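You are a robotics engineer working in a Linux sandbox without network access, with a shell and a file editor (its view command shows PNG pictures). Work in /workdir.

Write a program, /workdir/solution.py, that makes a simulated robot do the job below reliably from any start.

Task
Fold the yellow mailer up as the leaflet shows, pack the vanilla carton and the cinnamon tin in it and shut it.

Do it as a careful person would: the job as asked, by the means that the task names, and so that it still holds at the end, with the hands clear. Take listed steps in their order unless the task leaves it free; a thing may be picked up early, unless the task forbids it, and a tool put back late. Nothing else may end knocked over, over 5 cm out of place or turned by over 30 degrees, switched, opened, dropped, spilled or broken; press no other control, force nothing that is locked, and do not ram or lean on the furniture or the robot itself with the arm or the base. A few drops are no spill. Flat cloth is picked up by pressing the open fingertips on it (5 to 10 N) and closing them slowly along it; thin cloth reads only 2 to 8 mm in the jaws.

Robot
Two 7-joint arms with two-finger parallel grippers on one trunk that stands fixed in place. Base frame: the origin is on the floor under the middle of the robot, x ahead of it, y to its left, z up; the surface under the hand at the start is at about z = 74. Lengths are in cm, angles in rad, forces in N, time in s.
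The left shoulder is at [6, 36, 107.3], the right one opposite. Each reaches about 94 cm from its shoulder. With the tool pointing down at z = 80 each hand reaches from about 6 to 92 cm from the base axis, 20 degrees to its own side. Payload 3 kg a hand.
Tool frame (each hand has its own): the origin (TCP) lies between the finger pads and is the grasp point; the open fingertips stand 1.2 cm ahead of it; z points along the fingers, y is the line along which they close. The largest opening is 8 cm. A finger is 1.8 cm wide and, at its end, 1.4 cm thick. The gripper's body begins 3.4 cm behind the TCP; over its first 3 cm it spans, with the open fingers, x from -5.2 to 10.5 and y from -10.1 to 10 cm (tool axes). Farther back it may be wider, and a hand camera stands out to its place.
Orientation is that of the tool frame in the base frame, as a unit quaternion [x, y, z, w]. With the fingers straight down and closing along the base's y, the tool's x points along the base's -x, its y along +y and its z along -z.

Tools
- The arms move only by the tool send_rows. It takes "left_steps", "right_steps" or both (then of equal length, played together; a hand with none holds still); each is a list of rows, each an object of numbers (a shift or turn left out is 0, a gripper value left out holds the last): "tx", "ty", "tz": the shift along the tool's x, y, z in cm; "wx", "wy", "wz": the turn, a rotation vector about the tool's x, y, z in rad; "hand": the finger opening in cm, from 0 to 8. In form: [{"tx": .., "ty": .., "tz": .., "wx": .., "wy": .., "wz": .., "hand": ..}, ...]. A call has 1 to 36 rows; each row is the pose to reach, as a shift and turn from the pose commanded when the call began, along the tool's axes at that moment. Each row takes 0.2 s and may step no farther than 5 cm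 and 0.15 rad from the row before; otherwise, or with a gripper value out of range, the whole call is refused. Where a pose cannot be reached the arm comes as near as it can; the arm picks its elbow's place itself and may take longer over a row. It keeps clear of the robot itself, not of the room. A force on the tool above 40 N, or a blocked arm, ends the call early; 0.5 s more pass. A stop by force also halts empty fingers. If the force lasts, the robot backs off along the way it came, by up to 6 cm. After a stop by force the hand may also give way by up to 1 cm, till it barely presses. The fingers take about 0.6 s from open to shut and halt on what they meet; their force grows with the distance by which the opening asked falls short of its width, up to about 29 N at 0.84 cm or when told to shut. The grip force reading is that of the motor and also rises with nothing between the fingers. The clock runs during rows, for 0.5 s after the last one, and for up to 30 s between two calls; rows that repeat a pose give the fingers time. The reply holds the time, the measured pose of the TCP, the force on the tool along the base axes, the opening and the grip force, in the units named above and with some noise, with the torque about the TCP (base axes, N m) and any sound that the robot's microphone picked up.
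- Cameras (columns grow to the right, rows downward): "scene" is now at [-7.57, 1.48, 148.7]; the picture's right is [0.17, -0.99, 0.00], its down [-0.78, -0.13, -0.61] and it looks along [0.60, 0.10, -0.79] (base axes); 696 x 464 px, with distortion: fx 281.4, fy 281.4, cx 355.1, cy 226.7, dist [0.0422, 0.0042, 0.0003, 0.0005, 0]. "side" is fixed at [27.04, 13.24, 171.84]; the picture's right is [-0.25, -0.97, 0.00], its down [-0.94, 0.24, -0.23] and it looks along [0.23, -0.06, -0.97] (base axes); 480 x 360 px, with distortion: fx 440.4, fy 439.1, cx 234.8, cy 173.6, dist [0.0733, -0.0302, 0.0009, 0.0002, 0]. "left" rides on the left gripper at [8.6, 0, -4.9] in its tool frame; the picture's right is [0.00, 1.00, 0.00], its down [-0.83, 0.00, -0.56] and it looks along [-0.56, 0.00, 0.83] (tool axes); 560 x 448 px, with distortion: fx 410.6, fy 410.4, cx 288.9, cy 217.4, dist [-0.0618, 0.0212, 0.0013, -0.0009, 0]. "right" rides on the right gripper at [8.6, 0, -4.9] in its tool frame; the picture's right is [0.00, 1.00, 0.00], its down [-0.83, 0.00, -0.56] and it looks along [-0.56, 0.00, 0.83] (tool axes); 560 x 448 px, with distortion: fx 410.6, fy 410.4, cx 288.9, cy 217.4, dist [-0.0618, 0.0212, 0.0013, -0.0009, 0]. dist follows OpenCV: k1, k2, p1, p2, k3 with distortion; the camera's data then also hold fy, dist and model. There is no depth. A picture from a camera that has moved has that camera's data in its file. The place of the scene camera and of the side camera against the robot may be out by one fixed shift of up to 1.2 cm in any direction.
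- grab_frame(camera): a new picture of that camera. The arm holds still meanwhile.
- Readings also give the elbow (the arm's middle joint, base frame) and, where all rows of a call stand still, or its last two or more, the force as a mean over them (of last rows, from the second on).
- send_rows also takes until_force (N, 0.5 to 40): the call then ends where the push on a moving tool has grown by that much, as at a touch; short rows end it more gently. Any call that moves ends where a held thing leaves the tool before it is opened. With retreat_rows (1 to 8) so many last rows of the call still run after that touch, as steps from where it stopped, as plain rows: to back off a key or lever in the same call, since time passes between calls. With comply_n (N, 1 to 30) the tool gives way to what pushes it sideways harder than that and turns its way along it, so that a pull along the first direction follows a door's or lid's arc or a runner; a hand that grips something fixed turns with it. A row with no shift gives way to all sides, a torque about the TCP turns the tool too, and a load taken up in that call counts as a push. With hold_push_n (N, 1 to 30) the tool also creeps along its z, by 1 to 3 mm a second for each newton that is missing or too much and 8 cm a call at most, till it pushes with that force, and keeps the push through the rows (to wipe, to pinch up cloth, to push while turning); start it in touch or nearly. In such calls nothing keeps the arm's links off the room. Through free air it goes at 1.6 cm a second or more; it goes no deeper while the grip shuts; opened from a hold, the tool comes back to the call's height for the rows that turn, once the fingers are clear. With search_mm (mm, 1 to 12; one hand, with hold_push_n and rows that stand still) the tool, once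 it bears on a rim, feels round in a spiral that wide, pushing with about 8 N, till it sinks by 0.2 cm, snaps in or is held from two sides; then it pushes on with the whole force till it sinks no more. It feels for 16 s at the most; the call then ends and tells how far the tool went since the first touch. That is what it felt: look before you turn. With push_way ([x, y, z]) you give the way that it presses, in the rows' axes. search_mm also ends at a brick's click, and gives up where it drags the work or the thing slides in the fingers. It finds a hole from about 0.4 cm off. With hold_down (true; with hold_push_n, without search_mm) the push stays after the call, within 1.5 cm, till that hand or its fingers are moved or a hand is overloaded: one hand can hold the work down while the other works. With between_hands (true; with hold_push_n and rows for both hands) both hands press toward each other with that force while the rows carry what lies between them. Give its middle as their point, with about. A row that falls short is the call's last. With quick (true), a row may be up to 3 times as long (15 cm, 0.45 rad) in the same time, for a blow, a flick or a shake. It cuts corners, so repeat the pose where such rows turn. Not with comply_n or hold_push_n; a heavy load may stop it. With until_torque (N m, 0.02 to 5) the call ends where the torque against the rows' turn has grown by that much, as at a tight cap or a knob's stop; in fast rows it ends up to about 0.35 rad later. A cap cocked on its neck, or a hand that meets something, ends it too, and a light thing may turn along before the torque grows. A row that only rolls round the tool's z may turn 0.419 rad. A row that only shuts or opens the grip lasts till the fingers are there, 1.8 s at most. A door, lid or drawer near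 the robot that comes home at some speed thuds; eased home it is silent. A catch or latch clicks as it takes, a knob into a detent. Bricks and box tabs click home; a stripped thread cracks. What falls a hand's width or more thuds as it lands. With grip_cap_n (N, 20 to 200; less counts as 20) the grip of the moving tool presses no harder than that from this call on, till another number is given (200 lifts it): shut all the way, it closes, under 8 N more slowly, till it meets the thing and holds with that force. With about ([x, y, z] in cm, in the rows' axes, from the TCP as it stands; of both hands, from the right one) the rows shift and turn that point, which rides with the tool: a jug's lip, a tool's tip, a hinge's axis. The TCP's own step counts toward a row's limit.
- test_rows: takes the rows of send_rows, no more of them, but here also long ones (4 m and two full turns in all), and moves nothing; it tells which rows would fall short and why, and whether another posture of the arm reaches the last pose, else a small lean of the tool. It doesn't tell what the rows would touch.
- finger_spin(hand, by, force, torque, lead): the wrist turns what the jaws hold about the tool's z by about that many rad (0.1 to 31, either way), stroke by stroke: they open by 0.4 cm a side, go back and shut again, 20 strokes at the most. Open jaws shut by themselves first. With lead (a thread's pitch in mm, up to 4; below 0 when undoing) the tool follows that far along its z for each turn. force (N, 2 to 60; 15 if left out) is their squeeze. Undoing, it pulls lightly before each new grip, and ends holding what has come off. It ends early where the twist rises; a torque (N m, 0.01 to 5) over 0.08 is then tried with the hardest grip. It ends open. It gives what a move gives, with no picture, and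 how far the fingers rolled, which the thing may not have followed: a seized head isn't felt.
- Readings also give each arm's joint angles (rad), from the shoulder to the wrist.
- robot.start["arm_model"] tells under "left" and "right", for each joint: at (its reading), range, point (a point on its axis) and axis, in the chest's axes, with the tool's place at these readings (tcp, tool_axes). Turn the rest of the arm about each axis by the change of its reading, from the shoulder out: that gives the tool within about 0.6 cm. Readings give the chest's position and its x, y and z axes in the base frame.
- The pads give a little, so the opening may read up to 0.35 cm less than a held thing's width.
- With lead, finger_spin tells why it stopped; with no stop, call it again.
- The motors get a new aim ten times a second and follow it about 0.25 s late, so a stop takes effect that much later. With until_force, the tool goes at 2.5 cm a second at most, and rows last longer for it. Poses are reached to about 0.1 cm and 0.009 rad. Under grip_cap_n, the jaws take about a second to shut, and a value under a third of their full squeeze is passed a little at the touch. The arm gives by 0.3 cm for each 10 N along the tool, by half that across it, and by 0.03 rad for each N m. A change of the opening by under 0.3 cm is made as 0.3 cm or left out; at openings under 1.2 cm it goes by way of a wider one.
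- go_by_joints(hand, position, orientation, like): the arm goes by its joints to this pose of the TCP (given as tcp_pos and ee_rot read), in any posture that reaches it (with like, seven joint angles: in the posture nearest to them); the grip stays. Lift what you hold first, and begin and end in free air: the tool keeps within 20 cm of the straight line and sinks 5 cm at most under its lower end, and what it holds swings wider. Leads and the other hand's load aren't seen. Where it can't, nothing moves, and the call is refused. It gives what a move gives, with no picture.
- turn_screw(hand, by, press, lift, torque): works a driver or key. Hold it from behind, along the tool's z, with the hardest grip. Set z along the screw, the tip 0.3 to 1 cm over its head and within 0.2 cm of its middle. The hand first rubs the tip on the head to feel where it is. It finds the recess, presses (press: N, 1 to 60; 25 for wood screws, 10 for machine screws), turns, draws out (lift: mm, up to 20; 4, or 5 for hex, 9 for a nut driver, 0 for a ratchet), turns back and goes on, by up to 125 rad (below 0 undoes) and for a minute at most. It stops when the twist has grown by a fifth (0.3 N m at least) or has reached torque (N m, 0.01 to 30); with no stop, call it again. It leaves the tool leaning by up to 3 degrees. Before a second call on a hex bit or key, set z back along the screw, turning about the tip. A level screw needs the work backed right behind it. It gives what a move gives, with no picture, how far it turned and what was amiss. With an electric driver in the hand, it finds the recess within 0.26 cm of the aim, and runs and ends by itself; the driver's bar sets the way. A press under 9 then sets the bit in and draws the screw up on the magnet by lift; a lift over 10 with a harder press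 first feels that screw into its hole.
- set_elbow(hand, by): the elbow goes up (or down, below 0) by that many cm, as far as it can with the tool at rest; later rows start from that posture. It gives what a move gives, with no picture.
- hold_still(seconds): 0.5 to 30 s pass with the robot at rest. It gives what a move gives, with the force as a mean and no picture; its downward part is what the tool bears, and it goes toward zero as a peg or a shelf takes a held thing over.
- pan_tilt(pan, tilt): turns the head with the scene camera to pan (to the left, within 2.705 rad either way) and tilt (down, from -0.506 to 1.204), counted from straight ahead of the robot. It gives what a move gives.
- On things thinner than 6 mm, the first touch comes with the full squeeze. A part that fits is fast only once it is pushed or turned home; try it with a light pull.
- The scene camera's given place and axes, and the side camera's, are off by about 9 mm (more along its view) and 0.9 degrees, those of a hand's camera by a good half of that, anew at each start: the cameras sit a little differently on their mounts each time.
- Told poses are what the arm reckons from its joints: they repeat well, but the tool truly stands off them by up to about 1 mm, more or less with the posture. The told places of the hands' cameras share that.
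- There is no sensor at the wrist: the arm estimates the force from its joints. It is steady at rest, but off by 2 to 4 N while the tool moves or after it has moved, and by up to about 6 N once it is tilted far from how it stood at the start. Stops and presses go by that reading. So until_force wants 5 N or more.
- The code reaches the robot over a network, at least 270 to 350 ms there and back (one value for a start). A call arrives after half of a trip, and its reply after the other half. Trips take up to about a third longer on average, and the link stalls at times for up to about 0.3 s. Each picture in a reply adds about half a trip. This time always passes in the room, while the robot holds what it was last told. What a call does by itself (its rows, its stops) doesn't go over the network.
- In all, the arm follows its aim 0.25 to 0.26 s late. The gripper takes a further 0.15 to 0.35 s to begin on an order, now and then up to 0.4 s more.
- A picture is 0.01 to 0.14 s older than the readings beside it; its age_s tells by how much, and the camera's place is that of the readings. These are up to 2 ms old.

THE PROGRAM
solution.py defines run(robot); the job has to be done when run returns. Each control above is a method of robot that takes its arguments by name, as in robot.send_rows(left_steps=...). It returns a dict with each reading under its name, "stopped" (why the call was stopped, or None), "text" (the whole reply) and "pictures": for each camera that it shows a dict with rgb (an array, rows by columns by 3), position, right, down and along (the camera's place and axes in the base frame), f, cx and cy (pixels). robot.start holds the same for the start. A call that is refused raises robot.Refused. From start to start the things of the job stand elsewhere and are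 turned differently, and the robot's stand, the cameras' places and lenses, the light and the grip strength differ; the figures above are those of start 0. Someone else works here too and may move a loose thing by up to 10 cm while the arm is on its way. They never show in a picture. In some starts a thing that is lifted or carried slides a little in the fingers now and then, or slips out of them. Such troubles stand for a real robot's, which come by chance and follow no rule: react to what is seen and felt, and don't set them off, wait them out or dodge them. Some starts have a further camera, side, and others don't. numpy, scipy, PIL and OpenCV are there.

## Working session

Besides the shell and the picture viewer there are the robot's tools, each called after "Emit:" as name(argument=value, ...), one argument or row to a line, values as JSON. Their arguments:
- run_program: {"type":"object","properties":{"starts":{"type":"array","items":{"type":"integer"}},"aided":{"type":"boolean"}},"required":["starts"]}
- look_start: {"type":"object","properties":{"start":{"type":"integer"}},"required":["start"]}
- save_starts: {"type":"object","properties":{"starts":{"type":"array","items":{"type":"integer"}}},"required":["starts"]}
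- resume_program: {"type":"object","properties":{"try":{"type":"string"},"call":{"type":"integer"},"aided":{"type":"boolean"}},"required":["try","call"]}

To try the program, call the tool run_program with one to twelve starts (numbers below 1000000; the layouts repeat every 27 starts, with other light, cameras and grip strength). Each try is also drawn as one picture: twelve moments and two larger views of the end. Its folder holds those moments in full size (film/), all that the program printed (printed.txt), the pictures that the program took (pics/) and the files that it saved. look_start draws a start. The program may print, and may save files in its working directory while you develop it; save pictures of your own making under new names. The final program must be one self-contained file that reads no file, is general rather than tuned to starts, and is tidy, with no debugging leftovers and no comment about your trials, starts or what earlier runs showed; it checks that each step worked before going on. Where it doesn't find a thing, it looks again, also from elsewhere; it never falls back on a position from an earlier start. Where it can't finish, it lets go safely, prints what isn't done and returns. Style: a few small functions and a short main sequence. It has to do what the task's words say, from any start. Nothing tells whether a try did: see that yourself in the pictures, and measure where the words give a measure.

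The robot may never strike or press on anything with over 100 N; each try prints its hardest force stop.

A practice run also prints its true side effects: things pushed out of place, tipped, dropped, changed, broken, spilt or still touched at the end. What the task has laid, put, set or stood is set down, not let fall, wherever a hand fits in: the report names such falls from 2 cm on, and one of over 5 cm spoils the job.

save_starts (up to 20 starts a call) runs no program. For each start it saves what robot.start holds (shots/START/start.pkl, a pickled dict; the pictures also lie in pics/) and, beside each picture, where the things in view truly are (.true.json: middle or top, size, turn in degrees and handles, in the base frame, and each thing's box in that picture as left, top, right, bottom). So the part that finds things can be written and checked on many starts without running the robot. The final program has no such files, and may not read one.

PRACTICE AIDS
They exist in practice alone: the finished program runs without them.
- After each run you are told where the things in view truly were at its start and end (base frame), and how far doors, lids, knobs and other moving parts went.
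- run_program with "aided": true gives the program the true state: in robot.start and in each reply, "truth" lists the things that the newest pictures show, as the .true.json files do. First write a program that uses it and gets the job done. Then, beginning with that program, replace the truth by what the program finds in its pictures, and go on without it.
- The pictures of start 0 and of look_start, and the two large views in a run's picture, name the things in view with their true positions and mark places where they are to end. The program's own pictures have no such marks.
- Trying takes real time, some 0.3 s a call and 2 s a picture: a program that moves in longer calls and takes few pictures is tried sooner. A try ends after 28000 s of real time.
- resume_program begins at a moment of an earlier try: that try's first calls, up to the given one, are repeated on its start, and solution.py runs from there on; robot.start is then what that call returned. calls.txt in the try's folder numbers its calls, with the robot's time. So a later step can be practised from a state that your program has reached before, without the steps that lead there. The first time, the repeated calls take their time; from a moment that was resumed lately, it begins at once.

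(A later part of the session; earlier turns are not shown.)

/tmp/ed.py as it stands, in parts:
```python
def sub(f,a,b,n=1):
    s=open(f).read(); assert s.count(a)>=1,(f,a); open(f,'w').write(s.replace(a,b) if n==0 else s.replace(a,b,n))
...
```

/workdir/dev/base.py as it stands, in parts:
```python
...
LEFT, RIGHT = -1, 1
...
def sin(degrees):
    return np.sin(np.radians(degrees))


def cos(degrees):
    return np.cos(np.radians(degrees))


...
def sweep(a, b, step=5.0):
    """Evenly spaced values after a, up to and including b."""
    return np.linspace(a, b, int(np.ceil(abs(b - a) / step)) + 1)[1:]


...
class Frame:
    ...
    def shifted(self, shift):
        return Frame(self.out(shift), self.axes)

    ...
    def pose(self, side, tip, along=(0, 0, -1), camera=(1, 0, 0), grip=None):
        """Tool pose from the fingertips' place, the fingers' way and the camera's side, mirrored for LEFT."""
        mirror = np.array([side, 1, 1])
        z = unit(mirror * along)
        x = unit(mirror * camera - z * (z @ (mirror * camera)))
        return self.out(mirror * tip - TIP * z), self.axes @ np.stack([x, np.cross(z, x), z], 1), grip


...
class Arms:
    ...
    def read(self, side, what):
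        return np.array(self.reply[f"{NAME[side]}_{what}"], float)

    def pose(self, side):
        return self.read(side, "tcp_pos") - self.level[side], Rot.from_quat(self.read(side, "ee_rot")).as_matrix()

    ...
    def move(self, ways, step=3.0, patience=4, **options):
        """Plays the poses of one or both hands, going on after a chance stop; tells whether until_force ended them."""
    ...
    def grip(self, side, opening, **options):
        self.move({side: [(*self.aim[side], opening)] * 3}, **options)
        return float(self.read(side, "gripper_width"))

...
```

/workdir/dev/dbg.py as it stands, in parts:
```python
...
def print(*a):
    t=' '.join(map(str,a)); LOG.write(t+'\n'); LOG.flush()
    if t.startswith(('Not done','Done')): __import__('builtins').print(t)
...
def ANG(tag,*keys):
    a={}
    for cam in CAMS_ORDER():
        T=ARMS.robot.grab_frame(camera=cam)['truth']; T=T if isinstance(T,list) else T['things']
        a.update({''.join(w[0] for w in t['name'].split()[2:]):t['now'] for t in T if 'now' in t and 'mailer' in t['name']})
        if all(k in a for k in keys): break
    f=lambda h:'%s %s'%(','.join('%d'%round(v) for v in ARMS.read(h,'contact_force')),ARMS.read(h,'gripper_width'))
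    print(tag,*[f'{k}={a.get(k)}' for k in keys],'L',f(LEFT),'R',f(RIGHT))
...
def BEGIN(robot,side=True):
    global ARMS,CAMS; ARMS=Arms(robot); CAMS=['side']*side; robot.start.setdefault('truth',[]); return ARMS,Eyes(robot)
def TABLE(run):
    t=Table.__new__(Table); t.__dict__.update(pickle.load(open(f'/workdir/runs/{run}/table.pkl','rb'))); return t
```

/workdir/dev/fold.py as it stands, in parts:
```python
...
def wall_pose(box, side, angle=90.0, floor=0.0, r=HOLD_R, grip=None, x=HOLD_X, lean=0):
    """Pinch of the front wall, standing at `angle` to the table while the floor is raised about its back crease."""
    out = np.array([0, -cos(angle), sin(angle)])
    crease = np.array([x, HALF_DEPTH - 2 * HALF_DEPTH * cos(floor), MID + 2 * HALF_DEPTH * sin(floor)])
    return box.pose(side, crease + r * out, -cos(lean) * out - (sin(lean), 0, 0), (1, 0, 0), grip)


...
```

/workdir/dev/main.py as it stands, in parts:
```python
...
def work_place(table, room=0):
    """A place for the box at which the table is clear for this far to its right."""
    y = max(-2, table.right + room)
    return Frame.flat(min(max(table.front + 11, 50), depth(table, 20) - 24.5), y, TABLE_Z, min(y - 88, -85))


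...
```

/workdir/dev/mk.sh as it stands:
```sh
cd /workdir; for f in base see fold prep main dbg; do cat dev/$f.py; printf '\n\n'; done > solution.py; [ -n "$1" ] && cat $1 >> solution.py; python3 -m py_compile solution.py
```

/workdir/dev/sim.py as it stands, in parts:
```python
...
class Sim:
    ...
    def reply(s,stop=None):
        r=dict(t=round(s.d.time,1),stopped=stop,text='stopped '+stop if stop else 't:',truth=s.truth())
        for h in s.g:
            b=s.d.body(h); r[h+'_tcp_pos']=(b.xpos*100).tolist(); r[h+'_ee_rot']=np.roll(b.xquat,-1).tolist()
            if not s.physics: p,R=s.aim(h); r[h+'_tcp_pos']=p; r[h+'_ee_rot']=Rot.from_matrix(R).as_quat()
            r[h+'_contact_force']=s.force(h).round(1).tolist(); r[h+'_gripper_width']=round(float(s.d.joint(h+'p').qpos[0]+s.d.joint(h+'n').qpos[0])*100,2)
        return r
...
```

```bash
cd /workdir && cat dev/prep.py
```

```text
HUB = np.array([0, 4.2, 0])
HAND_CORNERS = np.array([(x, y * s, z) for s in (-1, 1) for x, y, z in (
    (2.8, 10.2, -6), (-2.8, 10.2, -6), (10.9, 1.8, -7), (9.3, 1.8, -4.7), (-5.2, 1.8, -4.8), (0, 5.4, 1.2))])
CORNERS = {"front": (13.47, -5.55), "rear": (13.47, 5.55), "wing": (7.27, 21.72)}


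def clearance(table, pose):
    """How far a hand stays from the things behind and to the right of the table's clear part."""
    x, y, z = (HAND_CORNERS @ pose[1].T + pose[0]).T
    return min((y - table.right).min(), (table.back(y) + (z - TABLE_Z) / 4 - x).min())


def outward(side, pose):
    """How far the hand's camera is turned from facing the robot toward the hand's own side."""
    return np.degrees(np.arctan2(-side * pose[1][1, 0], -pose[1][0, 0]))


def look_pose(side, target, azimuth, distance):
    """The hand's camera looks at the target from the robot's side, or from `azimuth` farther outward."""
    way = np.array([sin(azimuth), -cos(azimuth), 0])
    tip = way * (0.56 * distance - 8.6) + (0, 0, 0.83 * distance - 6.1)
    return Frame.flat(*target[:2], TABLE_Z, -90).pose(side, tip, camera=way, grip=8)


def look_from(arms, eyes, side, *where):
    arms.move({side: [look_pose(side, *where)]}, step=4.5)
    return eyes.look(side)


def survey(arms, eyes):
    """Looks at the blank from several places to learn how the cameras sit, and measures the table."""
    for _ in range(3):
        views = [eyes.look()]
        rough = match_blank(views[0])[1]
        middle = np.minimum(rough.out(HUB), (60, 20, TABLE_Z))
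        for side in NAME:
            for across, azimuth, distance in ((6, 0, 45), (-6, 0, 32), (-2, 120, 40)):
                views.append(look_from(arms, eyes, side, middle + (0, across * side, 0), azimuth, distance))
            arms.move({side: [Frame.flat(*rough.origin, -90).pose(side, (0, 0, 12), grip=0)]}, step=4.5)
            arms.touch(side, TABLE_Z + CARD)
            arms.rest(side)
        quality = calibrate(views, list(eyes.errors.values()), rough)[1]
        print('calibration', round(quality, 2))  # DEV
        if quality > 0.5:
            return Table(views[0])
    raise GiveUp("the mailer was not found")


def find_blank(eyes):
    for _ in range(3):
        view = eyes.look()
        blank, share = refine(view, match_blank(view)[1], BLANK_RIM)
        print('   blank share', round(share, 2))  # DEV
        if share > 0.4:
            return blank
    raise GiveUp("the flat mailer was lost from sight")


def still_there(eyes, blank):
    """Whether what the hands leave visible of the blank still lies in this place."""
    frame, share = refine(eyes.look(), blank, BLANK_RIM)
    print('   still', frame.into(blank.origin)[:2].round(2), round(frame.yaw - blank.yaw, 1), round(share, 2))  # DEV
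    return share > 0.15 and frame.near(blank, 0.6, 2)


def item_guesses(view, table, item):
    """Likely places of the item on the clear part of the table, within reach of the hand that takes it."""
    across = (-14, table.left - 2) if item.side == LEFT else (table.right + 1, 14)
    low, high = np.array([(table.front + 1, table.front + 48), across]).T
    return [place for place in search_item(view, item, low, high) if place[0] < table.back(place[1])]


def find_item(arms, eyes, table, item, keep_off=None):
    """Takes a close look at likely patches, from the head's view and then from the hand's, till one is the item."""
    last = eyes.seen.get(item)
    for across in (None, 20, 0):
        view = eyes.look() if across is None else look_from(arms, eyes, item.side, (table.front + 20, -across * item.side), 0, 50)
        guesses = sorted(item_guesses(view, table, item), key=lambda p: last is None or np.linalg.norm(p - last) > 3)
        for guess in guesses[:4]:
            crowded = keep_off is not None and np.linalg.norm(guess - keep_off.origin) < 24
            for azimuth in (0, 60):
                close = look_from(arms, eyes, item.side, guess, azimuth, 40 if crowded else 25)
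                if place := match_item(close, item, guess):
                    eyes.seen[item] = place.origin
                    return place
        arms.rest(item.side)
    raise GiveUp(f"the {item.name} was not found")


def item_pose(place, lift=0.0, grip=None, tilt=0.0, lean=0.0):
    """Grip across an item that lies at `place` with its length along that frame's y."""
    tips = np.array([0, -0.5, GRIP_HEIGHT + lift])
    return place.turned(tips, (0, 1, 0), tilt).turned(tips, (1, 0, 0), lean).pose(RIGHT, tips, camera=(0, -1, 0), grip=grip)


def choose_grip(table, item, place):
    """The best grip that keeps the hand off the things around: its frame, its lean, and whether it suits packing."""
    grips = []
    for spin, twist, lean in product((0, 180, 90, 270)[:4 if item is TIN else 2], (0, -20, 20), (0, -28)):
        frame = place.turned(np.zeros(3), (0, 0, 1), spin + twist)
        pose = item_pose(frame, lean=lean)
        if -65 < outward(item.side, pose) < 150 and not (spin % 180 and twist):
            cost = abs(twist) + abs(lean) + spin % 180 + abs(outward(item.side, pose) - 35) / 50
            grips.append((cost - 100 * min(clearance(table, pose), 0), frame, lean, not (lean or spin % 180)))
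    return min(grips, key=lambda grip: grip[0])[1:]


def holds(arms, item):
    return item.size[0] - 0.5 < arms.read(item.side, "gripper_width") < item.size[1] + 0.8


def pick(arms, item, frame, lean=0.0):
    """Grips the item lightly; tells whether it is in the jaws."""
    arms.move({item.side: [item_pose(frame, 13, 8, lean=lean), item_pose(frame, 1.6, lean=lean)]})
    if arms.move({item.side: [item_pose(frame, lean=lean)]}, step=0.4, until_force=8):
        return False
    arms.grip(item.side, 0, grip_cap_n=20)
    print('   pick', item.name, frame.yaw.round(), lean, arms.read(item.side, 'gripper_width'))  # DEV
    return holds(arms, item)


def release(arms, item):
    arms.grip(item.side, 8, grip_cap_n=200)
    arms.shift(item.side, (0, 0, 12))
    arms.rest(item.side)


def gap(blanks, places):
    """The distance from each place to the nearest of the blank's positions."""
    outline = cv2.convexHull(np.float32(OUTLINE)) if len(blanks) > 1 else np.float32(OUTLINE)
    return np.min([[-cv2.pointPolygonTest(outline, tuple(point[:2]), True) for point in blank.into(places)]
                   for blank in blanks], 0)


def stowing_place(table, item):
    y = np.clip(lane(table) - 25 * item.side, table.right + 11.5, table.left - 5)
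    return np.array([min(table.front + 33, table.back(y) - 5.5), y, TABLE_Z])


def choose_spot(eyes, table, item, path, yaws, lean):
    """The free place nearest to the item's stowing place where the hand has room."""
    home = stowing_place(table, item)
    places = home + [(x, y, 0) for x in range(-28, 8, 2) for y in range(-22, 23, 2)]
    x, y, _ = places.T
    places = places[(x > table.front + 4) & (x < np.minimum(table.back(y) - 5, 80 + lean / 3)) & (y < table.left - 3)]
    costs = np.linalg.norm(places - home, axis=1) + 30 * (6.5 - gap(path, places)).clip(0)
    for other in eyes.seen.keys() - {item}:
        costs += 30 * (13 - np.linalg.norm(places - eyes.seen[other], axis=1)).clip(0)
    spots = [(cost + yaw_cost, Frame.flat(*place, yaw)) for cost, place in zip(costs, places) for yaw_cost, yaw in enumerate(yaws)]
    return min(spots, key=lambda spot: spot[0] - 50 * min(clearance(table, item_pose(spot[1], lean=lean)), 0))[1]


def stow(arms, eyes, table, item, path, keep_off=None):
    """Lays an item toward the back of the table, beside the lane and off the blank's path."""
    for _ in range(4):
        frame, lean, _ = choose_grip(table, item, find_item(arms, eyes, table, item, keep_off))
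        spot = choose_spot(eyes, table, item, path, (-90, frame.yaw) if lean else (-90,), lean)
        done = pick(arms, item, frame, lean)
        if done:
            inward = Frame(np.minimum(frame.origin, spot.origin) * (1, 0, 1) + np.maximum(frame.origin, spot.origin) * (0, 1, 0), frame.axes)
            way = [frame, inward, Frame(inward.origin, spot.axes), spot]
            arms.move({item.side: [item_pose(place, 2.5, lean=lean) for place in way]})
            arms.move({item.side: [item_pose(spot, 0.05, lean=lean)]}, step=0.4, until_force=8)
            done = holds(arms, item)
        release(arms, item)
        if done:
            eyes.seen[item] = spot.origin
            return
    raise GiveUp(f"the {item.name} could not be moved out of the way")


def where_is(arms, eyes, table, item):
    """The item's place as last seen, if the head's view still shows it there; else it is sought anew."""
    last = eyes.seen.get(item)
    if last is None or not any(np.linalg.norm(p - last) < 2.5 for p in item_guesses(eyes.look(), table, item)):
        find_item(arms, eyes, table, item)
        arms.rest(item.side)
    return eyes.seen[item]


def lane(table):
    return np.clip(0, table.left - 48, table.left - 27)


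def depth(table, width):
    """How far back the table is clear within this distance of the lane."""
    return table.back(lane(table) + np.arange(-width, width)).min()


def blank_path(table, blank, goal):
    """Frames that take the blank to where it has room to turn, turn it, and take it to its goal."""
    start, end = (np.r_[frame.out(HUB)[:2], wrap(frame.yaw + 90)] for frame in (blank, goal))
    middle = np.clip(depth(table, 15) - 26, table.front + 12, max(table.front + 12, 47)), lane(table)
    stops = [start, end] if abs(start[2]) < 25 else [start, np.r_[middle, start[2]], np.r_[middle, 0], end]
    path = [blank]
    for a, b in zip(stops, stops[1:]):
        for t in sweep(0, 1, 1 / max(1, np.linalg.norm((b - a) / (1.5, 1.5, 4)))):
            x, y, yaw = a + t * (b - a)
            path.append(Frame.flat(x, y, TABLE_Z, yaw - 90).shifted(-HUB))
    return path


def corner_pose(blank, flap, corner, camera, play=0.15, z=0.15):
    """Closed fingertips in a hollow corner of the blank's outline."""
    x, y = CORNERS[corner]
    half = (0.9, FINGER) if camera[0] else (FINGER, 0.9)
    return blank.pose(flap, (x + half[0] + play, y + np.sign(y) * (half[1] + play), z), camera=camera, grip=0)


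def choose_corners(table, path):
    """The two opposite corners, one for each hand, with which the hands can follow the path farthest."""
    def follow(side, corner):
        poses = takewhile(lambda pose: -30 < outward(side, pose) < 165 and clearance(table, pose) > 0,
                          (corner_pose(blank, *corner) for blank in path))
        poses = list(poses)
        return len(poses) - sum(abs(outward(side, pose) - 60) for pose in poses) / (200 * len(path)), corner, poses
    choices = []
    for far, flap, side, slant in product(("rear", "wing"), NAME, NAME, (1.1, 2.0)):
        best = {hand: max((follow(hand, (*corner, camera)) for camera in ((1, 0, 0), (-1, 0, 0), (0, 1, 0), (0, -1, 0))),
                          key=lambda way: way[0]) for hand, corner in ((side, (flap, far)), (-side, (-flap, "front")))}
        apart = [left[0] - right[0] for left, right in zip(best[LEFT][2], best[RIGHT][2])]
        count = len(list(takewhile(lambda d: abs(d[0]) < slant * d[1], apart)))
        choices.append((count > 3 or count == len(path), -slant, count, {hand: way[1] for hand, way in best.items()}))
    *_, count, corners = max(choices, key=lambda choice: choice[:3])
    return corners, path[:count]


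def slide_blank(arms, eyes, table, path):
    """Cages the blank between two fingertips and guides it along as much of the path as they can."""
    corners, path = choose_corners(table, path)
    require(len(path) > 1, "the flat mailer lies where the hands cannot turn it")
    print('   slide', corners, len(path))  # DEV

    def way(*stations):
        return {side: [corner_pose(blank, *corner, *how) for blank, *how in stations] for side, corner in corners.items()}
    for side, (above,) in way((path[0], 1.2, 13)).items():
        arms.move({side: [(rest_pose(side)[0], *above[1:]), above]}, step=4.5)
    arms.move(way((path[0], 1.2, 0.8)))
    if still_there(eyes, path[0]):
        arms.move(way((path[0], 1.2)), step=0.2)
        arms.move(way((path[0],)), step=0.5); DBG('caged')
        arms.move(way(*[(blank,) for blank in path])); DBG('slid', path[-1])
        arms.move(way((path[-1], 0.8), (path[-1], 1.2, 1.5)), step=0.5)
    arms.move({side: [(p + (0, 0, 11), r, None), (rest_pose(side)[0], r, None)] for side, (p, r) in arms.aim.items()}, step=4.5)
    arms.rest(LEFT, RIGHT)


def bring_to_edge(arms, eyes, table):
    """Clears the items away and lays the blank so that its front wall overhangs the table's edge."""
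    goal = Frame.flat(max(table.front + HALF_DEPTH, 36), lane(table), TABLE_Z, -90)
    for _ in range(14):
        places = {item: where_is(arms, eyes, table, item) for item in (TIN, CARTON)}
        blank = find_blank(eyes); DBG('blank', blank)
        there = blank.near(goal, 0.8, 2.5)
        path = [blank] if there else blank_path(table, blank, goal)
        in_way = [item for item, place in places.items() if gap(path, [place])[0] < np.hypot(*item.size) / 2 + 0.5
                  or there and np.linalg.norm(place - stowing_place(table, item)) > 3]
        if in_way:
            stow(arms, eyes, table, in_way[0], path)
        elif there:
            return blank
        else:
            slide_blank(arms, eyes, table, path)
    raise GiveUp("the flat mailer could not be brought to the table's edge")
```

```bash
cd /workdir && cat dev/see.py; cat dev/ed.py; cat dev/lg.sh; cat runs/053_start55/log.txt; cat runs/054_start55/log.txt
```

```text
TABLE_Z, CLEAR_WIDTH, CARD, ITEM_HEIGHT = 74.0, 81.0, 0.3, 1.7
Item = namedtuple("Item", "name size red side")
CARTON = Item("vanilla carton", (3.0, 8.5), (0.04, 0.22), LEFT)
TIN = Item("cinnamon tin", (4.2, 6.2), (0.16, 1.0), RIGHT)
HALF_OUTLINE = np.array([
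    (1.1, -11.27), (8.4, -11.25), (8.7, -11.05), (10.9, -10.93), (13.47, -9.5), (13.47, -5.58), (14.6, -5.53),
    (15, -5.12), (21.15, -4.85), (21.15, 4.85), (15, 5.12), (14.6, 5.53), (13.47, 5.58), (13.47, 9.5), (10.9, 10.93),
    (8.7, 11.05), (8.2, 11.5), (9.7, 12.25), (11.1, 13.5), (12.72, 15.9), (12.72, 19.3), (7.85, 21), (7.7, 21.7),
    (7.27, 21.8), (7.27, 25.1), (6.7, 26.25), (5.4, 26.98)])
OUTLINE = np.vstack([HALF_OUTLINE, HALF_OUTLINE[::-1] * (-1, 1)])


class View:
    """A picture, with its camera's pose corrected by `error` (a shift and a turn in the camera's axes)."""

    def __init__(self, picture, error):
        self.picture, self.error = picture, error
        self.rgb = picture["rgb"].astype(np.float32)
        self.axes = np.stack([picture["right"], picture["down"], picture["along"]], 1)

    def project(self, points):
        c = self.picture
        seen = (np.asarray(points) - c["position"]) @ self.axes @ Rot.from_rotvec(self.error[3:]).as_matrix()
        seen = seen - self.error[:3]
        x, y = np.moveaxis(seen[..., :2] / np.maximum(seen[..., 2:], 1), -1, 0)
        k1, k2, p1, p2, k3 = c.get("dist", np.zeros(5))
        r = np.minimum(x * x + y * y, 3)
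        bulge = 1 + r * (k1 + r * (k2 + r * k3))
        return np.stack([c["cx"] + c["f"] * (x * bulge + 2 * p1 * x * y + p2 * (r + 2 * x * x)),
                         c["cy"] + c.get("fy", c["f"]) * (y * bulge + 2 * p2 * x * y + p1 * (r + 2 * y * y))], -1)

    def sample(self, points):
        """Colours at a 2-d array of points; NaN outside the picture."""
        return cv2.remap(self.rgb, self.project(points).astype(np.float32), None, cv2.INTER_LINEAR,
                         borderValue=(np.nan,) * 3)

    def plan(self, frame, xs, ys):
        """The picture as a map of this frame's xy plane, indexed [x, y]."""
        return self.sample(frame.out(np.stack(np.meshgrid(xs, ys, [0.0], indexing="ij"), -1)[:, :, 0]))


def yellowness(rgb):
    r, g, b = np.moveaxis(rgb, -1, 0)
    return (2 * g - 0.7 * r - 1.3 * b) / (r + g + b + 60)


def match(view, feature, outlines, middle, span, step):
    """Best fit of the outlines, keyed by yaw, within `span` of `middle`: its score (up to 1) and its frame."""
    size = int(max(np.abs(outline).max() for outline in outlines.values()) / step) + 5
    grid = step * np.arange(-size - span // step, size + span // step + 1)
    plan = feature(view.plan(Frame.flat(*middle, 0), grid, grid))
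    slopes = np.nan_to_num(np.dstack(np.gradient(cv2.GaussianBlur(plan, None, 1.2))))
    slopes /= np.linalg.norm(slopes, axis=2, keepdims=True) + 0.01
    fits = []
    for yaw, outline in outlines.items():
        shape = np.zeros((2 * size + 1,) * 2, np.float32)
        cv2.fillPoly(shape, [np.int32((outline[:, ::-1] / step + size) * 16)], 1, shift=4)
        border = np.dstack(np.gradient(cv2.GaussianBlur(shape, None, 1.2)))
        score = cv2.matchTemplate(slopes, border, cv2.TM_CCORR) / np.linalg.norm(border, axis=2).sum()
        i, j = np.unravel_index(score.argmax(), score.shape)
        fits.append((score[i, j], middle[0] + grid[i + size], middle[1] + grid[j + size], TABLE_Z, yaw))
    return max(fits)[0], Frame.flat(*max(fits)[1:])


def spun(outline, yaw):
    return outline @ turn((0, 0, 1), yaw)[:2, :2].T


def match_blank(view, near=None):
    yaws = np.arange(0, 360, 3) if near is None else near.yaw + np.arange(-6, 7, 1.5)
    middle, span = ((55, 0), 40) if near is None else (near.origin[:2], 6)
    return match(view, yellowness, {yaw: spun(OUTLINE, yaw) for yaw in yaws}, (*middle, TABLE_Z + CARD), span, 0.5)


def match_item(view, item, near):
    """Fits the item's silhouette, top and sides together, in a close view; None if it is not there."""
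    def contrast(rgb):
        rgb = cv2.GaussianBlur(rgb, None, 1)
        return darkness(rgb) - 3 * yellowness(rgb)
    camera = view.picture["position"]
    tops = {yaw: spun(rectangle(*item.size), yaw) for yaw in range(0, 180, 2)}
    for span in (12, 2):
        foot = (camera - near)[:2] * ITEM_HEIGHT / (camera[2] - TABLE_Z)
        outlines = {yaw: cv2.convexHull(np.float32([*top, *(top + foot)]))[:, 0] for yaw, top in tops.items()}
        score, frame = match(view, contrast, outlines, (*near[:2], TABLE_Z + ITEM_HEIGHT), span, 0.05 + span / 80)
        near = frame.origin
    top = view.plan(frame.shifted((0, 0, ITEM_HEIGHT)), *(np.arange(-0.4 * s, 0.4 * s, 0.06) for s in item.size))
    red, shade = np.percentile(redness(np.nan_to_num(top)), 75), darkness(np.nan_to_num(top))
    lettering = np.median((cv2.GaussianBlur(shade, None, 1) - cv2.GaussianBlur(shade, None, 4)).std(0))
    print('   item', item.name, round(float(score), 2), round(float(red), 2), round(float(lettering), 3), near.round(2), frame.yaw.round())  # DEV
    return frame if score > 0.42 and lettering > 0.012 and (red > 0.26) == (item is TIN) else None


def redness(rgb):
    r, g, b = np.moveaxis(rgb, -1, 0)
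    return (r - g) / (r + g + b + 60)


def darkness(rgb):
    return -0.25 * np.log(rgb[..., 1] + 20)


def search_item(view, item, low, high):
    """Dark patches of the item's size and colour that have a lighter ground on all sides, the best first."""
    step, found = 0.25, []
    middle, span = (low + high) / 2, np.linalg.norm(high - low) / 2 + 8
    grid = np.arange(-span, span, step)
    wide, long = (int(length / step) | 1 for length in item.size)
    for yaw in range(0, 180, 10):
        frame = Frame.flat(*middle, TABLE_Z + ITEM_HEIGHT / 2, yaw)
        plan = np.nan_to_num(view.plan(frame, grid, grid))
        dark = cv2.morphologyEx(darkness(plan), cv2.MORPH_CLOSE, np.ones((5, 5)))
        sides = [np.roll(cv2.blur(dark, box), way * (length // 2 + 7), axis)
                 for axis, box, length in ((0, (long, 4), wide), (1, (4, wide), long)) for way in (-1, 1)]
        score = cv2.blur(dark, (long, wide)) - 0.7 * np.max(sides, 0) - 0.3 * np.mean(sides, 0)
        red = redness(cv2.blur(plan, (long - 4, wide - 4)))
        grain = cv2.blur(np.abs(darkness(plan) - dark), (long - 4, wide - 4))
        score += np.minimum(grain, score.clip(0))
        score *= (red > item.red[0]) & (red < item.red[1])
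        for i, j in np.argwhere((score == cv2.dilate(score, np.ones((15, 15)))) & (score > 0.02)):
            x, y, _ = frame.out((grid[i], grid[j], 0))
            if low[0] < x < high[0] and low[1] < y < high[1]:
                found.append((score[i, j], x, y, TABLE_Z))
    places = []
    for _, *place in sorted(found, reverse=True):
        if all(np.linalg.norm(other - place) > 5 for other in places):
            places.append(np.array(place))
    return places


def border(feature, corners, z, closed=False):
    """A model edge: points along a line at height z, normals to its right, and the feature that falls that way."""
    corners = np.array([*corners, *corners[:closed]], float)
    points, normals = [], []
    for a, b in zip(corners, corners[1:]):
        for t in np.arange(0.5, np.linalg.norm(b - a) - 0.3, 0.7):
            points.append([*(a + t * unit(b - a)), z])
            normals.append([unit(b - a)[1], -unit(b - a)[0], 0])
    return np.array(points), np.array(normals), feature


BLANK_RIM = border(yellowness, OUTLINE, CARD, closed=True)
BOX_EDGES = (border(darkness, [(-8.5, -5.54), (8.5, -5.54)], 0), border(darkness, [(8, -5.54), (-8, -5.54)], 6.04),
             border(yellowness, [(8.97, -5), (8.97, 5)], 6.1), border(yellowness, [(-8.97, 5), (-8.97, -5)], 6.1))
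LID_HINGE = border(yellowness, [(7.5, 5.54), (-7.5, 5.54)], 6.1)


def find_edges(view, frame, model, reach, least=0.025):
    """Looks along the model's normals for the steepest fall of its feature.

    Returns the model points that have one, and for each a line in the picture (normal and offset)."""
    points, normals = frame.out(model[0]), model[1] @ frame.axes.T
    start = view.project(points)
    pixel = 0.1 / np.linalg.norm(view.project(points + 0.1 * normals) - start, axis=1).clip(0.05)
    count = int(reach / np.median(pixel) * 2) + 5
    offsets = np.arange(-count, count + 1) * pixel[:, None] / 2
    profile = model[2](view.sample(points[:, None] + offsets[..., None] * normals[:, None]))
    fall = np.nan_to_num(sum(profile[:, k:k - 8 or None] * w for k, w in enumerate((1, 2, 3, 2, 0, -2, -3, -2, -1))) / 8)
    best = fall[:, 1:-1].argmax(1) + 1
    before, peak, after = (fall[np.arange(len(fall)), best + k] for k in (-1, 0, 1))
    offset = (best + 4 - count + (after - before) / (2 * (2 * peak - before - after) + 1e-9)) * pixel / 2
    found = points + offset.clip(-2 * reach, 2 * reach)[:, None] * normals
    good = (peak > least) & (peak >= before) & (peak >= after)
    way = view.project(found + 0.1 * np.cross(frame.axes[:, 2], normals)) - view.project(found)
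    across = way[:, ::-1] * (1, -1) / np.linalg.norm(way, axis=1, keepdims=True).clip(1e-9)
    return model[0][good], across[good], (across * view.project(found)).sum(1)[good]


def misfit(view, frame, edges):
    points, across, offset = edges
    return (view.project(frame.out(points)) * across).sum(1) - offset


def calibrate(views, errors, near):
    """Fits the cameras' mounting errors to several views of the flat blank, and returns the blank's frame."""
    frames = [match_blank(view, near)[1] for view in views]
    spread = np.repeat([0.6, 0.012], 3)
    values = np.r_[frames[-1].origin[:2], frames[-1].yaw, np.zeros(6 * len(errors))]

    def residuals(v):
        for error, new in zip(errors, v[3:].reshape(-1, 6)):
            error[:] = new * spread
        frame = Frame.flat(v[0], v[1], TABLE_Z, v[2])
        return np.concatenate([misfit(view, frame, e) for view, e in zip(views, edges)] + [v[3:] * 0.5])
    for reach, slack in ((1.2, 5.0), (0.7, 1.0), (0.4, 0.5)):
        edges = [find_edges(view, frame, BLANK_RIM, reach) for view, frame in zip(views, frames)]
        values = least_squares(residuals, values, loss="soft_l1" if slack > 1 else "cauchy", f_scale=slack).x
        frames = [Frame.flat(values[0], values[1], TABLE_Z, values[2])] * len(views)
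    return frames[0], np.mean(np.abs(residuals(values)) < 1)


def refine(view, frame, *models):
    """Slides and turns a frame on the table until the models' edges lie on the picture's; also gives their share."""
    for reach in (1.2, 0.6, 0.4):
        edges = [np.concatenate(part) for part in zip(*(find_edges(view, frame, model, reach) for model in models))]
        if len(edges[0]) < 8:
            return frame, 0.0
        fit = least_squares(lambda v: misfit(view, Frame.flat(*v[:2], TABLE_Z, v[2]), edges),
                            [*frame.origin[:2], frame.yaw], loss="soft_l1" if reach > 1 else "cauchy")
        frame = Frame.flat(*fit.x[:2], TABLE_Z, fit.x[2])
    return frame, np.sum(np.abs(fit.fun) < 1) / sum(len(model[0]) for model in models)


def match_box(view, near):
    """The folded box, sought within 12 cm and 45 degrees of where it was left; also gives the share of edges seen."""
    places = near.origin + [(x, y, 0) for x, y in product(np.arange(-12, 12.1, 0.5), repeat=2)]
    fits = []
    for yaw in near.yaw + np.arange(-45, 46, 5):
        axes, score = turn((0, 0, 1), yaw), 0
        for points, normals, feature in BOX_EDGES:
            inside, outside = (feature(view.sample(places[:, None] + (points + way * normals)[::2] @ axes.T)) for way in (-0.5, 0.5))
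            score += np.nan_to_num(inside - outside).clip(-0.06, 0.06).mean(1)
        fits.append((score.max(), *places[score.argmax()], yaw))
    return refine(view, Frame.flat(*max(fits)[1:]), *BOX_EDGES)


def floor_cover(view, box, side):
    """The share of one half of the box's floor that is hidden by something not yellow."""
    floor = yellowness(view.plan(box.shifted((0, 0, 2)), side * np.arange(-6.5, 6.6, 0.25), np.arange(-1.2, 1.3, 0.25)))
    return np.mean(floor[len(floor) // 2:] < 0.55 * np.percentile(floor, 90))


class Table:
    """The clear part of the table: its front edge, its two sides, and how far back it reaches at each y."""

    def __init__(self, view):
        xs, self.ys = np.arange(18, 105, 0.25), np.arange(-70, 75, 0.25)
        plan = np.nan_to_num(view.plan(Frame.flat(0, 0, TABLE_Z, 0), xs, self.ys))
        ahead = np.abs(self.ys + 5) < 25
        light = np.median(np.log(plan[xs < 60][:, ahead].sum(2) + 60), 1)
        self.front = xs[np.argmax(light[4:] - light[:-4]) + 2]
        warmth = (plan[..., 0] - plan[..., 2]) / (plan.sum(2) + 60)
        warmth /= np.median(warmth[(xs > self.front + 20) & (xs < self.front + 38)][:, ahead])
        across = np.percentile(warmth[(xs > self.front + 2) & (xs < self.front + 35)], 85, 0)
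        self.left = self.ys[np.argmax((across < 0.3) & (self.ys > 0))]
        self.right = self.left - CLEAR_WIDTH
        pale = (warmth < 0.6) & (xs > self.front + 35)[:, None] & (self.ys > self.right) & (self.ys < self.left - 2)
        taken = np.uint8(np.ones_like(pale) * (xs > self.front + 52)[:, None])
        for patch in cv2.findContours(np.uint8(pale), cv2.RETR_EXTERNAL, cv2.CHAIN_APPROX_SIMPLE)[0]:
            if cv2.contourArea(cv2.convexHull(patch)) > 1500:
                cv2.fillPoly(taken, [cv2.convexHull(patch)], 1)
        self.backs = minimum_filter1d(xs[np.argmax(taken, 0)] - 1, 17)

    def back(self, y):
        return np.interp(np.minimum(y, self.left - 5), self.ys, self.backs)


def rectangle(width, length):
    return np.array([(1, -1), (1, 1), (-1, 1), (-1, -1)]) * (width / 2, length / 2)


class Eyes:
    """Takes pictures, and keeps each camera's mounting error and where the items were last seen."""

    def __init__(self, robot):
        self.robot, self.seen = robot, {}
        self.errors = {camera: np.zeros(6) for camera in ("scene", "left", "right")}

    def look(self, camera="scene"):
        camera = NAME.get(camera, camera)
        return View(self.robot.grab_frame(camera=camera)["pictures"][camera], self.errors[camera])
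def sub(f,a,b,n=1):
    s=open(f).read(); assert s.count(a)>=1,(f,a); open(f,'w').write(s.replace(a,b) if n==0 else s.replace(a,b,n))
def between(f,a,b,new):
    s=open(f).read(); i=s.index(a); j=s.index(b,i) if b else len(s); open(f,'w').write(s[:i]+new+s[j:])
B,S,F,P,M=('dev/%s.py'%n for n in ('base','see','fold','prep','main'))
sed -E 's/; the commanded.*//; s/stopped in //; s/\(the readings.*//; s/ [0-9.]+ -?[0-9.]+ 7[0-9.]+ y-?[0-9]+ t0//' | cut -c1-${1:-130}
135 row=89.1 rwt=98.0 riw=40.2 bw=87.0 fw=90.8 L 0,-1,10 0.29 R 1,1,1 4.19
  ! 373.0  ['stopped in row 13 (right hand): the held thing left the tool; the commanded pose is now the measured one']
170 row=89.6 rwt=70.0 riw=105.4 bw=85.0 fw=90.4 L 0,0,10 0.29 R 1,2,0 1.36
pressed row=89.6 rwt=70.1 riw=105.3 bw=85.1 fw=90.3 L 2,-2,8 0.29 R -3,-1,14 1.33
squeezed row=89.9 rwt=69.3 riw=109.5 bw=85.2 fw=90.2 L 1,-2,8 0.29 R -3,-4,14 0.99
loose row=89.7 rwt=75.8 riw=103.3 bw=85.2 fw=90.2 L 1,0,10 0.29 R 0,-1,1 1.54
  ~ 385.1 heard: click, click
pressed row=90.4 rwt=88.9 riw=91.6 bw=85.2 fw=90.2 L 1,-1,9 0.29 R -4,0,15 1.54
  ! 375.3  ['stopped in row 13 (right hand): the held thing left the tool; the commanded pose is now the measured one']
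377 170 50.3 -1.9 74.2 y-90 t0 bw=84.0 fw=90.2 lbe=81 rbe=90 rfe=90 riw=108 row=90 rwt=70 L -1,3,12 0.29 R 1,-1,0 1.54 
380 pressed 50.3 -1.9 74.1 y-90 t0  L 0,2,9 0.29 R -4,-4,19 1.54 
382 squeezed 50.3 -1.9 74.2 y-90 t0 rwt=69 L -1,2,10 0.29 R -4,-3,18 1.02 
385 loose 50.3 -1.9 74.2 y-90 t0  L -1,2,12 0.29 R 1,0,0 1.54 
388 squeezed 50.3 -1.9 74.2 y-90 t0 rwt=70 L -1,2,12 0.29 R 0,-1,3 0.93 
390 loose 50.3 -1.9 74.2 y-90 t0 rwt=70 L -1,2,12 0.29 R 2,0,1 1.54 
397 squeezed 50.3 -1.9 74.2 y-90 t0 rwt=71 L -1,2,12 0.29 R 1,0,2 0.93 
399 loose 50.3 -1.9 74.2 y-90 t0 rwt=70 L -1,2,12 0.29 R 2,0,1 1.54 
401 squeezed 50.3 -1.9 74.2 y-90 t0 rwt=70 L -1,2,12 0.29 R 1,-2,3 0.93 
404 loose 50.3 -1.9 74.2 y-90 t0 riw=105 rwt=74 L -1,2,12 0.29 R 1,0,0 1.54 
406 squeezed 50.3 -1.9 74.2 y-90 t0 rwt=77 L -1,2,13 0.29 R 1,-1,0 0.93 
408 loose 50.3 -1.9 74.2 y-90 t0 riw=101 rwt=78 L -1,2,12 0.29 R 1,-1,0 1.54 
417 out err -0.10 0.30 yaw 0.0  L -1,2,12 0.29 R 1,0,0 3.02 
Not done the tabs of the right wall did not click into their slots
```

```bash
cd /workdir && ls runs/054_start55; sed -n '165,215p' runs/054_start55/calls.txt | cut -c1-200
```

```text
calls.txt
film
film.png
log.txt
pics
printed.txt
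solution.py
165 353.5 s grab_frame
166 356.3 s send_rows
167 361.4 s send_rows
168 364.3 s send_rows
169 367.8 s send_rows
170 370.0 s send_rows
171 371.5 s send_rows
172 375.3 s send_rows
173 376.6 s send_rows
174 376.9 s grab_frame
175 380.0 s send_rows
176 380.3 s grab_frame
177 382.1 s send_rows
178 382.5 s grab_frame
179 385.2 s send_rows
180 385.5 s grab_frame
181 387.5 s send_rows
182 387.9 s grab_frame
183 389.9 s send_rows
184 390.3 s grab_frame
185 396.7 s send_rows
186 397.0 s grab_frame
187 398.9 s send_rows
188 399.2 s grab_frame
189 401.1 s send_rows
190 401.4 s grab_frame
191 403.5 s send_rows
192 403.9 s grab_frame
193 405.7 s send_rows
194 406.0 s grab_frame
195 408.0 s send_rows
196 408.3 s grab_frame
197 410.2 s send_rows
198 412.6 s send_rows
199 414.7 s send_rows
200 416.7 s go_by_joints
201 417.1 s grab_frame
202 420.1 s send_rows
203 428.3 s send_rows
204 430.6 s send_rows
```

```bash
cd /workdir && cat > dev/x1.py <<'EOF'
def run(robot):
    arms,eyes=BEGIN(robot); table=TABLE('052_start55'); box=work_place(table,43); side=RIGHT
    arms.level={LEFT:np.array([0,0,.08]),RIGHT:np.array([0,0,-.04])}
    def clamp(x, z, tilt, opening, y=-0.6):
        middle = (x - opening / 2 * cos(tilt), y, z + opening / 2 * sin(tilt))
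        return box.pose(side, middle, (-sin(tilt), 0, -cos(tilt)), (0, -1, 0), opening)
    arms.aim={LEFT:wall_pose(box.shifted((0,0,-.4)),LEFT,angle=93.3,x=7.4,r=1.4,lean=8)[:2],RIGHT:clamp(19,5.5,50,0)[:2]}
    def A(t):
        ANG(t,'row','rwt','riw','bw','fw'); print('    z',(arms.pose(side)[0]-arms.aim[side][0]).round(2), arms.read(side,'gripper_force'))
    arms.move({side: [clamp(14.5, 5.0, 52, 6), clamp(9.2, 5.0, 52, 6)]}, step=1)
    arms.move({side: [clamp(9.1, 4.8, t, np.interp(t, (20, 52), (4.5, 6))) for t in sweep(52, 20)]})
    arms.move({side: [clamp(9.1, 2.6, 0, 4.3)]}, step=1); A('135')
    arms.move({side: [clamp(9.35, 2.9, -10, 4.3)] + [clamp(9.35, 2.7, -10, w) for w in sweep(4.3, 1.8, 0.3)] + [clamp(9.2, 2.6, -5, 1.5), clamp(9.2, 2.4, 0, 1.5)]}); A('170')
    arms.move({side: [clamp(9.2, 1.05, 0, 1.5)] * 2}, step=0.15); A('pressed')
    arms.grip(side,0.8); A('squeezed')
    arms.grip(side,1.5); A('loose'); print(arms.reply['text'][:700])
    arms.move({side: [clamp(9.2, 1.05, 0, 1.5)] * 2}, step=0.15); A('same')
    __import__('builtins').print(open('log.txt').read())
EOF
sh dev/mk.sh dev/x1.py
```

```text
(no output)
```

Emit:
resume_program(
  try="052_start55",
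  call=167,
  aided=true,
)

```text
start 55: the program ran to its end; ended at 386 s after 15 calls; force stops 0; side effects: gift mailer front is still touched; gift mailer left back ear is still touched; picture: runs/055_start55/film.png
truly, at the start (base frame, cm): yellow mailer middle [51.3, -7.3, 74.1], turned -63.0 degrees; vanilla carton middle [53.4, 16.3, 74.8], turned -77.0 degrees; yellow mailer inside top [51.7, -7.2, 74.3], turned -63.0 degrees; cinnamon tin middle [65.2, -36.1, 74.8], turned -43.0 degrees; yellow mailer right inner wall middle [59.6, -23.7, 74.1], turned to 0.0 degrees (shut 90.0, open 0.0); yellow mailer right wall top middle [58.1, -20.8, 74.1], turned to 0.0 degrees (shut 90.0, open 0.0); yellow mailer left lid wing middle [61.7, 8.9, 74.1], turned to 0.0 degrees (shut 90.0, open 0.0); yellow mailer right outer wall middle [56.7, -17.9, 74.1], turned to -0.0 degrees (shut 90.0, open 0.0); yellow mailer right front ear middle [48.9, -20.7, 74.1], turned to -0.0 degrees (shut 90.0, open 0.0); yellow mailer tuck flap middle [73.1, 3.6, 74.1], turned to -0.0 degrees (shut 90.0, open 0.0); yellow mailer lid middle [66.1, 0.1, 74.1], turned to -0.0 degrees (shut 90.0, open 0.0); yellow mailer left back ear middle [53.8, 6.1, 74.1], turned to 0.0 degrees (shut 90.0, open 0.0); yellow mailer right back ear middle [63.6, -13.3, 74.1], turned to 0.0 degrees (shut 90.0, open 0.0); yellow mailer back wall middle [58.8, -3.6, 74.1], turned to -0.0 degrees (shut 90.0, open 0.0); yellow mailer right lid wing middle [70.6, -8.7, 74.1], turned to 0.0 degrees (shut 90.0, open 0.0); yellow mailer left outer wall middle [46.0, 3.2, 74.1], turned to -0.0 degrees (shut 90.0, open 0.0)
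truly, at the end (base frame, cm): yellow mailer middle [50.3, -1.9, 74.2], turned -90.0 degrees; vanilla carton middle [66.8, 21.6, 74.8], turned -1.0 degrees; yellow mailer inside top [50.7, -1.9, 74.4], turned -90.0 degrees; cinnamon tin middle [66.7, -25.5, 74.8], turned -1.0 degrees; yellow mailer right outer wall middle [50.3, -10.7, 77.2], turned to 89.7 degrees (shut 90.0, open 0.0); yellow mailer right inner wall middle [50.3, -10.0, 77.4], turned to 103.7 degrees (shut 90.0, open 0.0); yellow mailer right front ear middle [47.3, -10.4, 77.1], turned to 89.5 degrees (shut 90.0, open 0.0); yellow mailer right wall top middle [50.3, -10.4, 80.2], turned to 75.4 degrees (shut 90.0, open 0.0); yellow mailer left front ear middle [44.8, 9.0, 77.0], turned to -1.4 degrees (shut 90.0, open 0.0); yellow mailer left outer wall middle [50.2, 9.9, 74.2], turned to 0.9 degrees (shut 90.0, open 0.0); yellow mailer front wall middle [44.9, -1.9, 77.2], turned to 90.1 degrees (shut 90.0, open 0.0); yellow mailer left wall top middle [50.2, 13.2, 74.3], turned to 0.0 degrees (shut 90.0, open 0.0); yellow mailer back wall middle [55.9, -1.9, 77.1], turned to 84.8 degrees (shut 90.0, open 0.0); yellow mailer right lid wing middle [56.6, -11.7, 85.4], turned to 1.4 degrees (shut 90.0, open 0.0); yellow mailer left inner wall middle [50.2, 16.4, 74.3], turned to 0.0 degrees (shut 90.0, open 0.0); yellow mailer lid middle [56.7, -1.8, 85.3], turned to 1.1 degrees (shut 90.0, open 0.0)
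truly, parts that move: yellow mailer right inner wall turns from 90 (shut) to 0 (open) degrees: 0 at the start, 0 to 109.9 on the way, 103.7 at the end; yellow mailer right wall top turns from 90 (shut) to 0 (open) degrees: 0 at the start, 0 to 98 on the way, 75.4 at the end; yellow mailer left lid wing turns from 90 (shut) to 0 (open) degrees: 0 at the start, 0 to 0 on the way, 0 at the end; yellow mailer right outer wall turns from 90 (shut) to 0 (open) degrees: -0 at the start, -0 to 90.4 on the way, 89.7 at the end; yellow mailer right front ear turns from 90 (shut) to 0 (open) degrees: -0 at the start, -0 to 90 on the way, 89.5 at the end; yellow mailer tuck flap turns from 90 (shut) to 0 (open) degrees: -0 at the start, -0 to -0 on the way, -0 at the end; yellow mailer lid turns from 90 (shut) to 0 (open) degrees: -0 at the start, -0 to 1.1 on the way, 1.1 at the end; yellow mailer left back ear turns from 90 (shut) to 0 (open) degrees: 0 at the start, 0 to 81.4 on the way, 81.1 at the end
135 row=88.9 rwt=98.0 riw=39.9 bw=87.0 fw=90.8 L 0,1,11 0.29 R 2,1,1 4.19
    z [-0.02  0.07  0.06] 0.8
  ! 373.1  ['stopped in row 13 (right hand): the held thing left the tool; the commanded pose is now the measured one']
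170 row=89.9 rwt=69.4 riw=109.3 bw=84.6 fw=90.3 L -1,2,11 0.29 R 1,-1,0 1.47
    z [-0.03  0.    0.16] 0.1
pressed row=90.4 rwt=69.2 riw=109.4 bw=84.7 fw=90.1 L 0,1,9 0.29 R -7,-4,19 1.47
    z [-0.04  0.09  0.72] 0.0
squeezed row=90.4 rwt=68.7 riw=109.9 bw=84.8 fw=90.1 L -1,0,8 0.29 R -5,-4,19 0.99
    z [-0.04  0.09  0.72] 20.5
loose row=89.7 rwt=75.0 riw=104.1 bw=84.8 fw=90.1 L 0,2,12 0.29 R 0,-1,0 1.54
    z [-0.07  0.04  0.77] 0.0
t: 383.2
left_tcp_pos: [44.86, 5.51, 76.83]
left_ee_rot: [0.705, 0.706, -0.057, 0.04]
left_contact_force: [-0.3, 1.9, 11.9]
left_mean force: [-0.38, 2.02, 11.81]
left_ft_torque: [0.04, -1.17, -0.09]
left_gripper_width: 0.29
left_gripper_force: 35.1
left_joint angles: [-0.562, 0.977, 1.033, 2.297, -1.328, 0.677, -0.117]
left_elbow: [34.01, 45.2, 121.51]
right_tcp_pos: [49.33, -10.41, 76.98]
right_ee_rot: [-0.002, 1.0, 0.003, 0.003]
right_contact_force: [0.2, -0.6, -0.4]
right_mean force: [0.46, -0.68, -0.37]
right_ft_torque: [0.11, -0.17, 0.11]
right_gripper_width: 1.54
right_gripper_force: 0.0
right_joint angles: [-0.154, 0.593, 0.588, 2.302, -0.798, 0.443, 1.091]
right_elbow: [29.81, -35.11
same row=89.7 rwt=75.4 riw=103.7 bw=84.8 fw=90.1 L 0,2,12 0.29 R 0,-1,0 1.54
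    z [-0.07  0.05  0.77] 0.0
```

```bash
cd /workdir && python3 - <<'EOF'
exec(open('dev/ed.py').read())
sub('dev/x1.py',"""; print(arms.reply['text'][:700])
    arms.move({side: [clamp(9.2, 1.05, 0, 1.5)] * 2}, step=0.15); A('same')""","""
    arms.move({side: [clamp(9.2, 1.1, 0, 1.5)] * 2}, step=0.15); A('up .05')
    arms.move({side: [clamp(9.2, 0.95, 0, 1.5)] * 2}, step=0.15); A('down .15')
    arms.move({side: [clamp(9.2, 0.8, 0, 1.5)] * 2}, step=0.15); A('down .15')
    arms.move({side: [clamp(9.2, 3, 0, 1.5)] * 2}, step=0.5); A('up')""")
EOF
sh dev/mk.sh dev/x1.py
```

```text
(no output)
```

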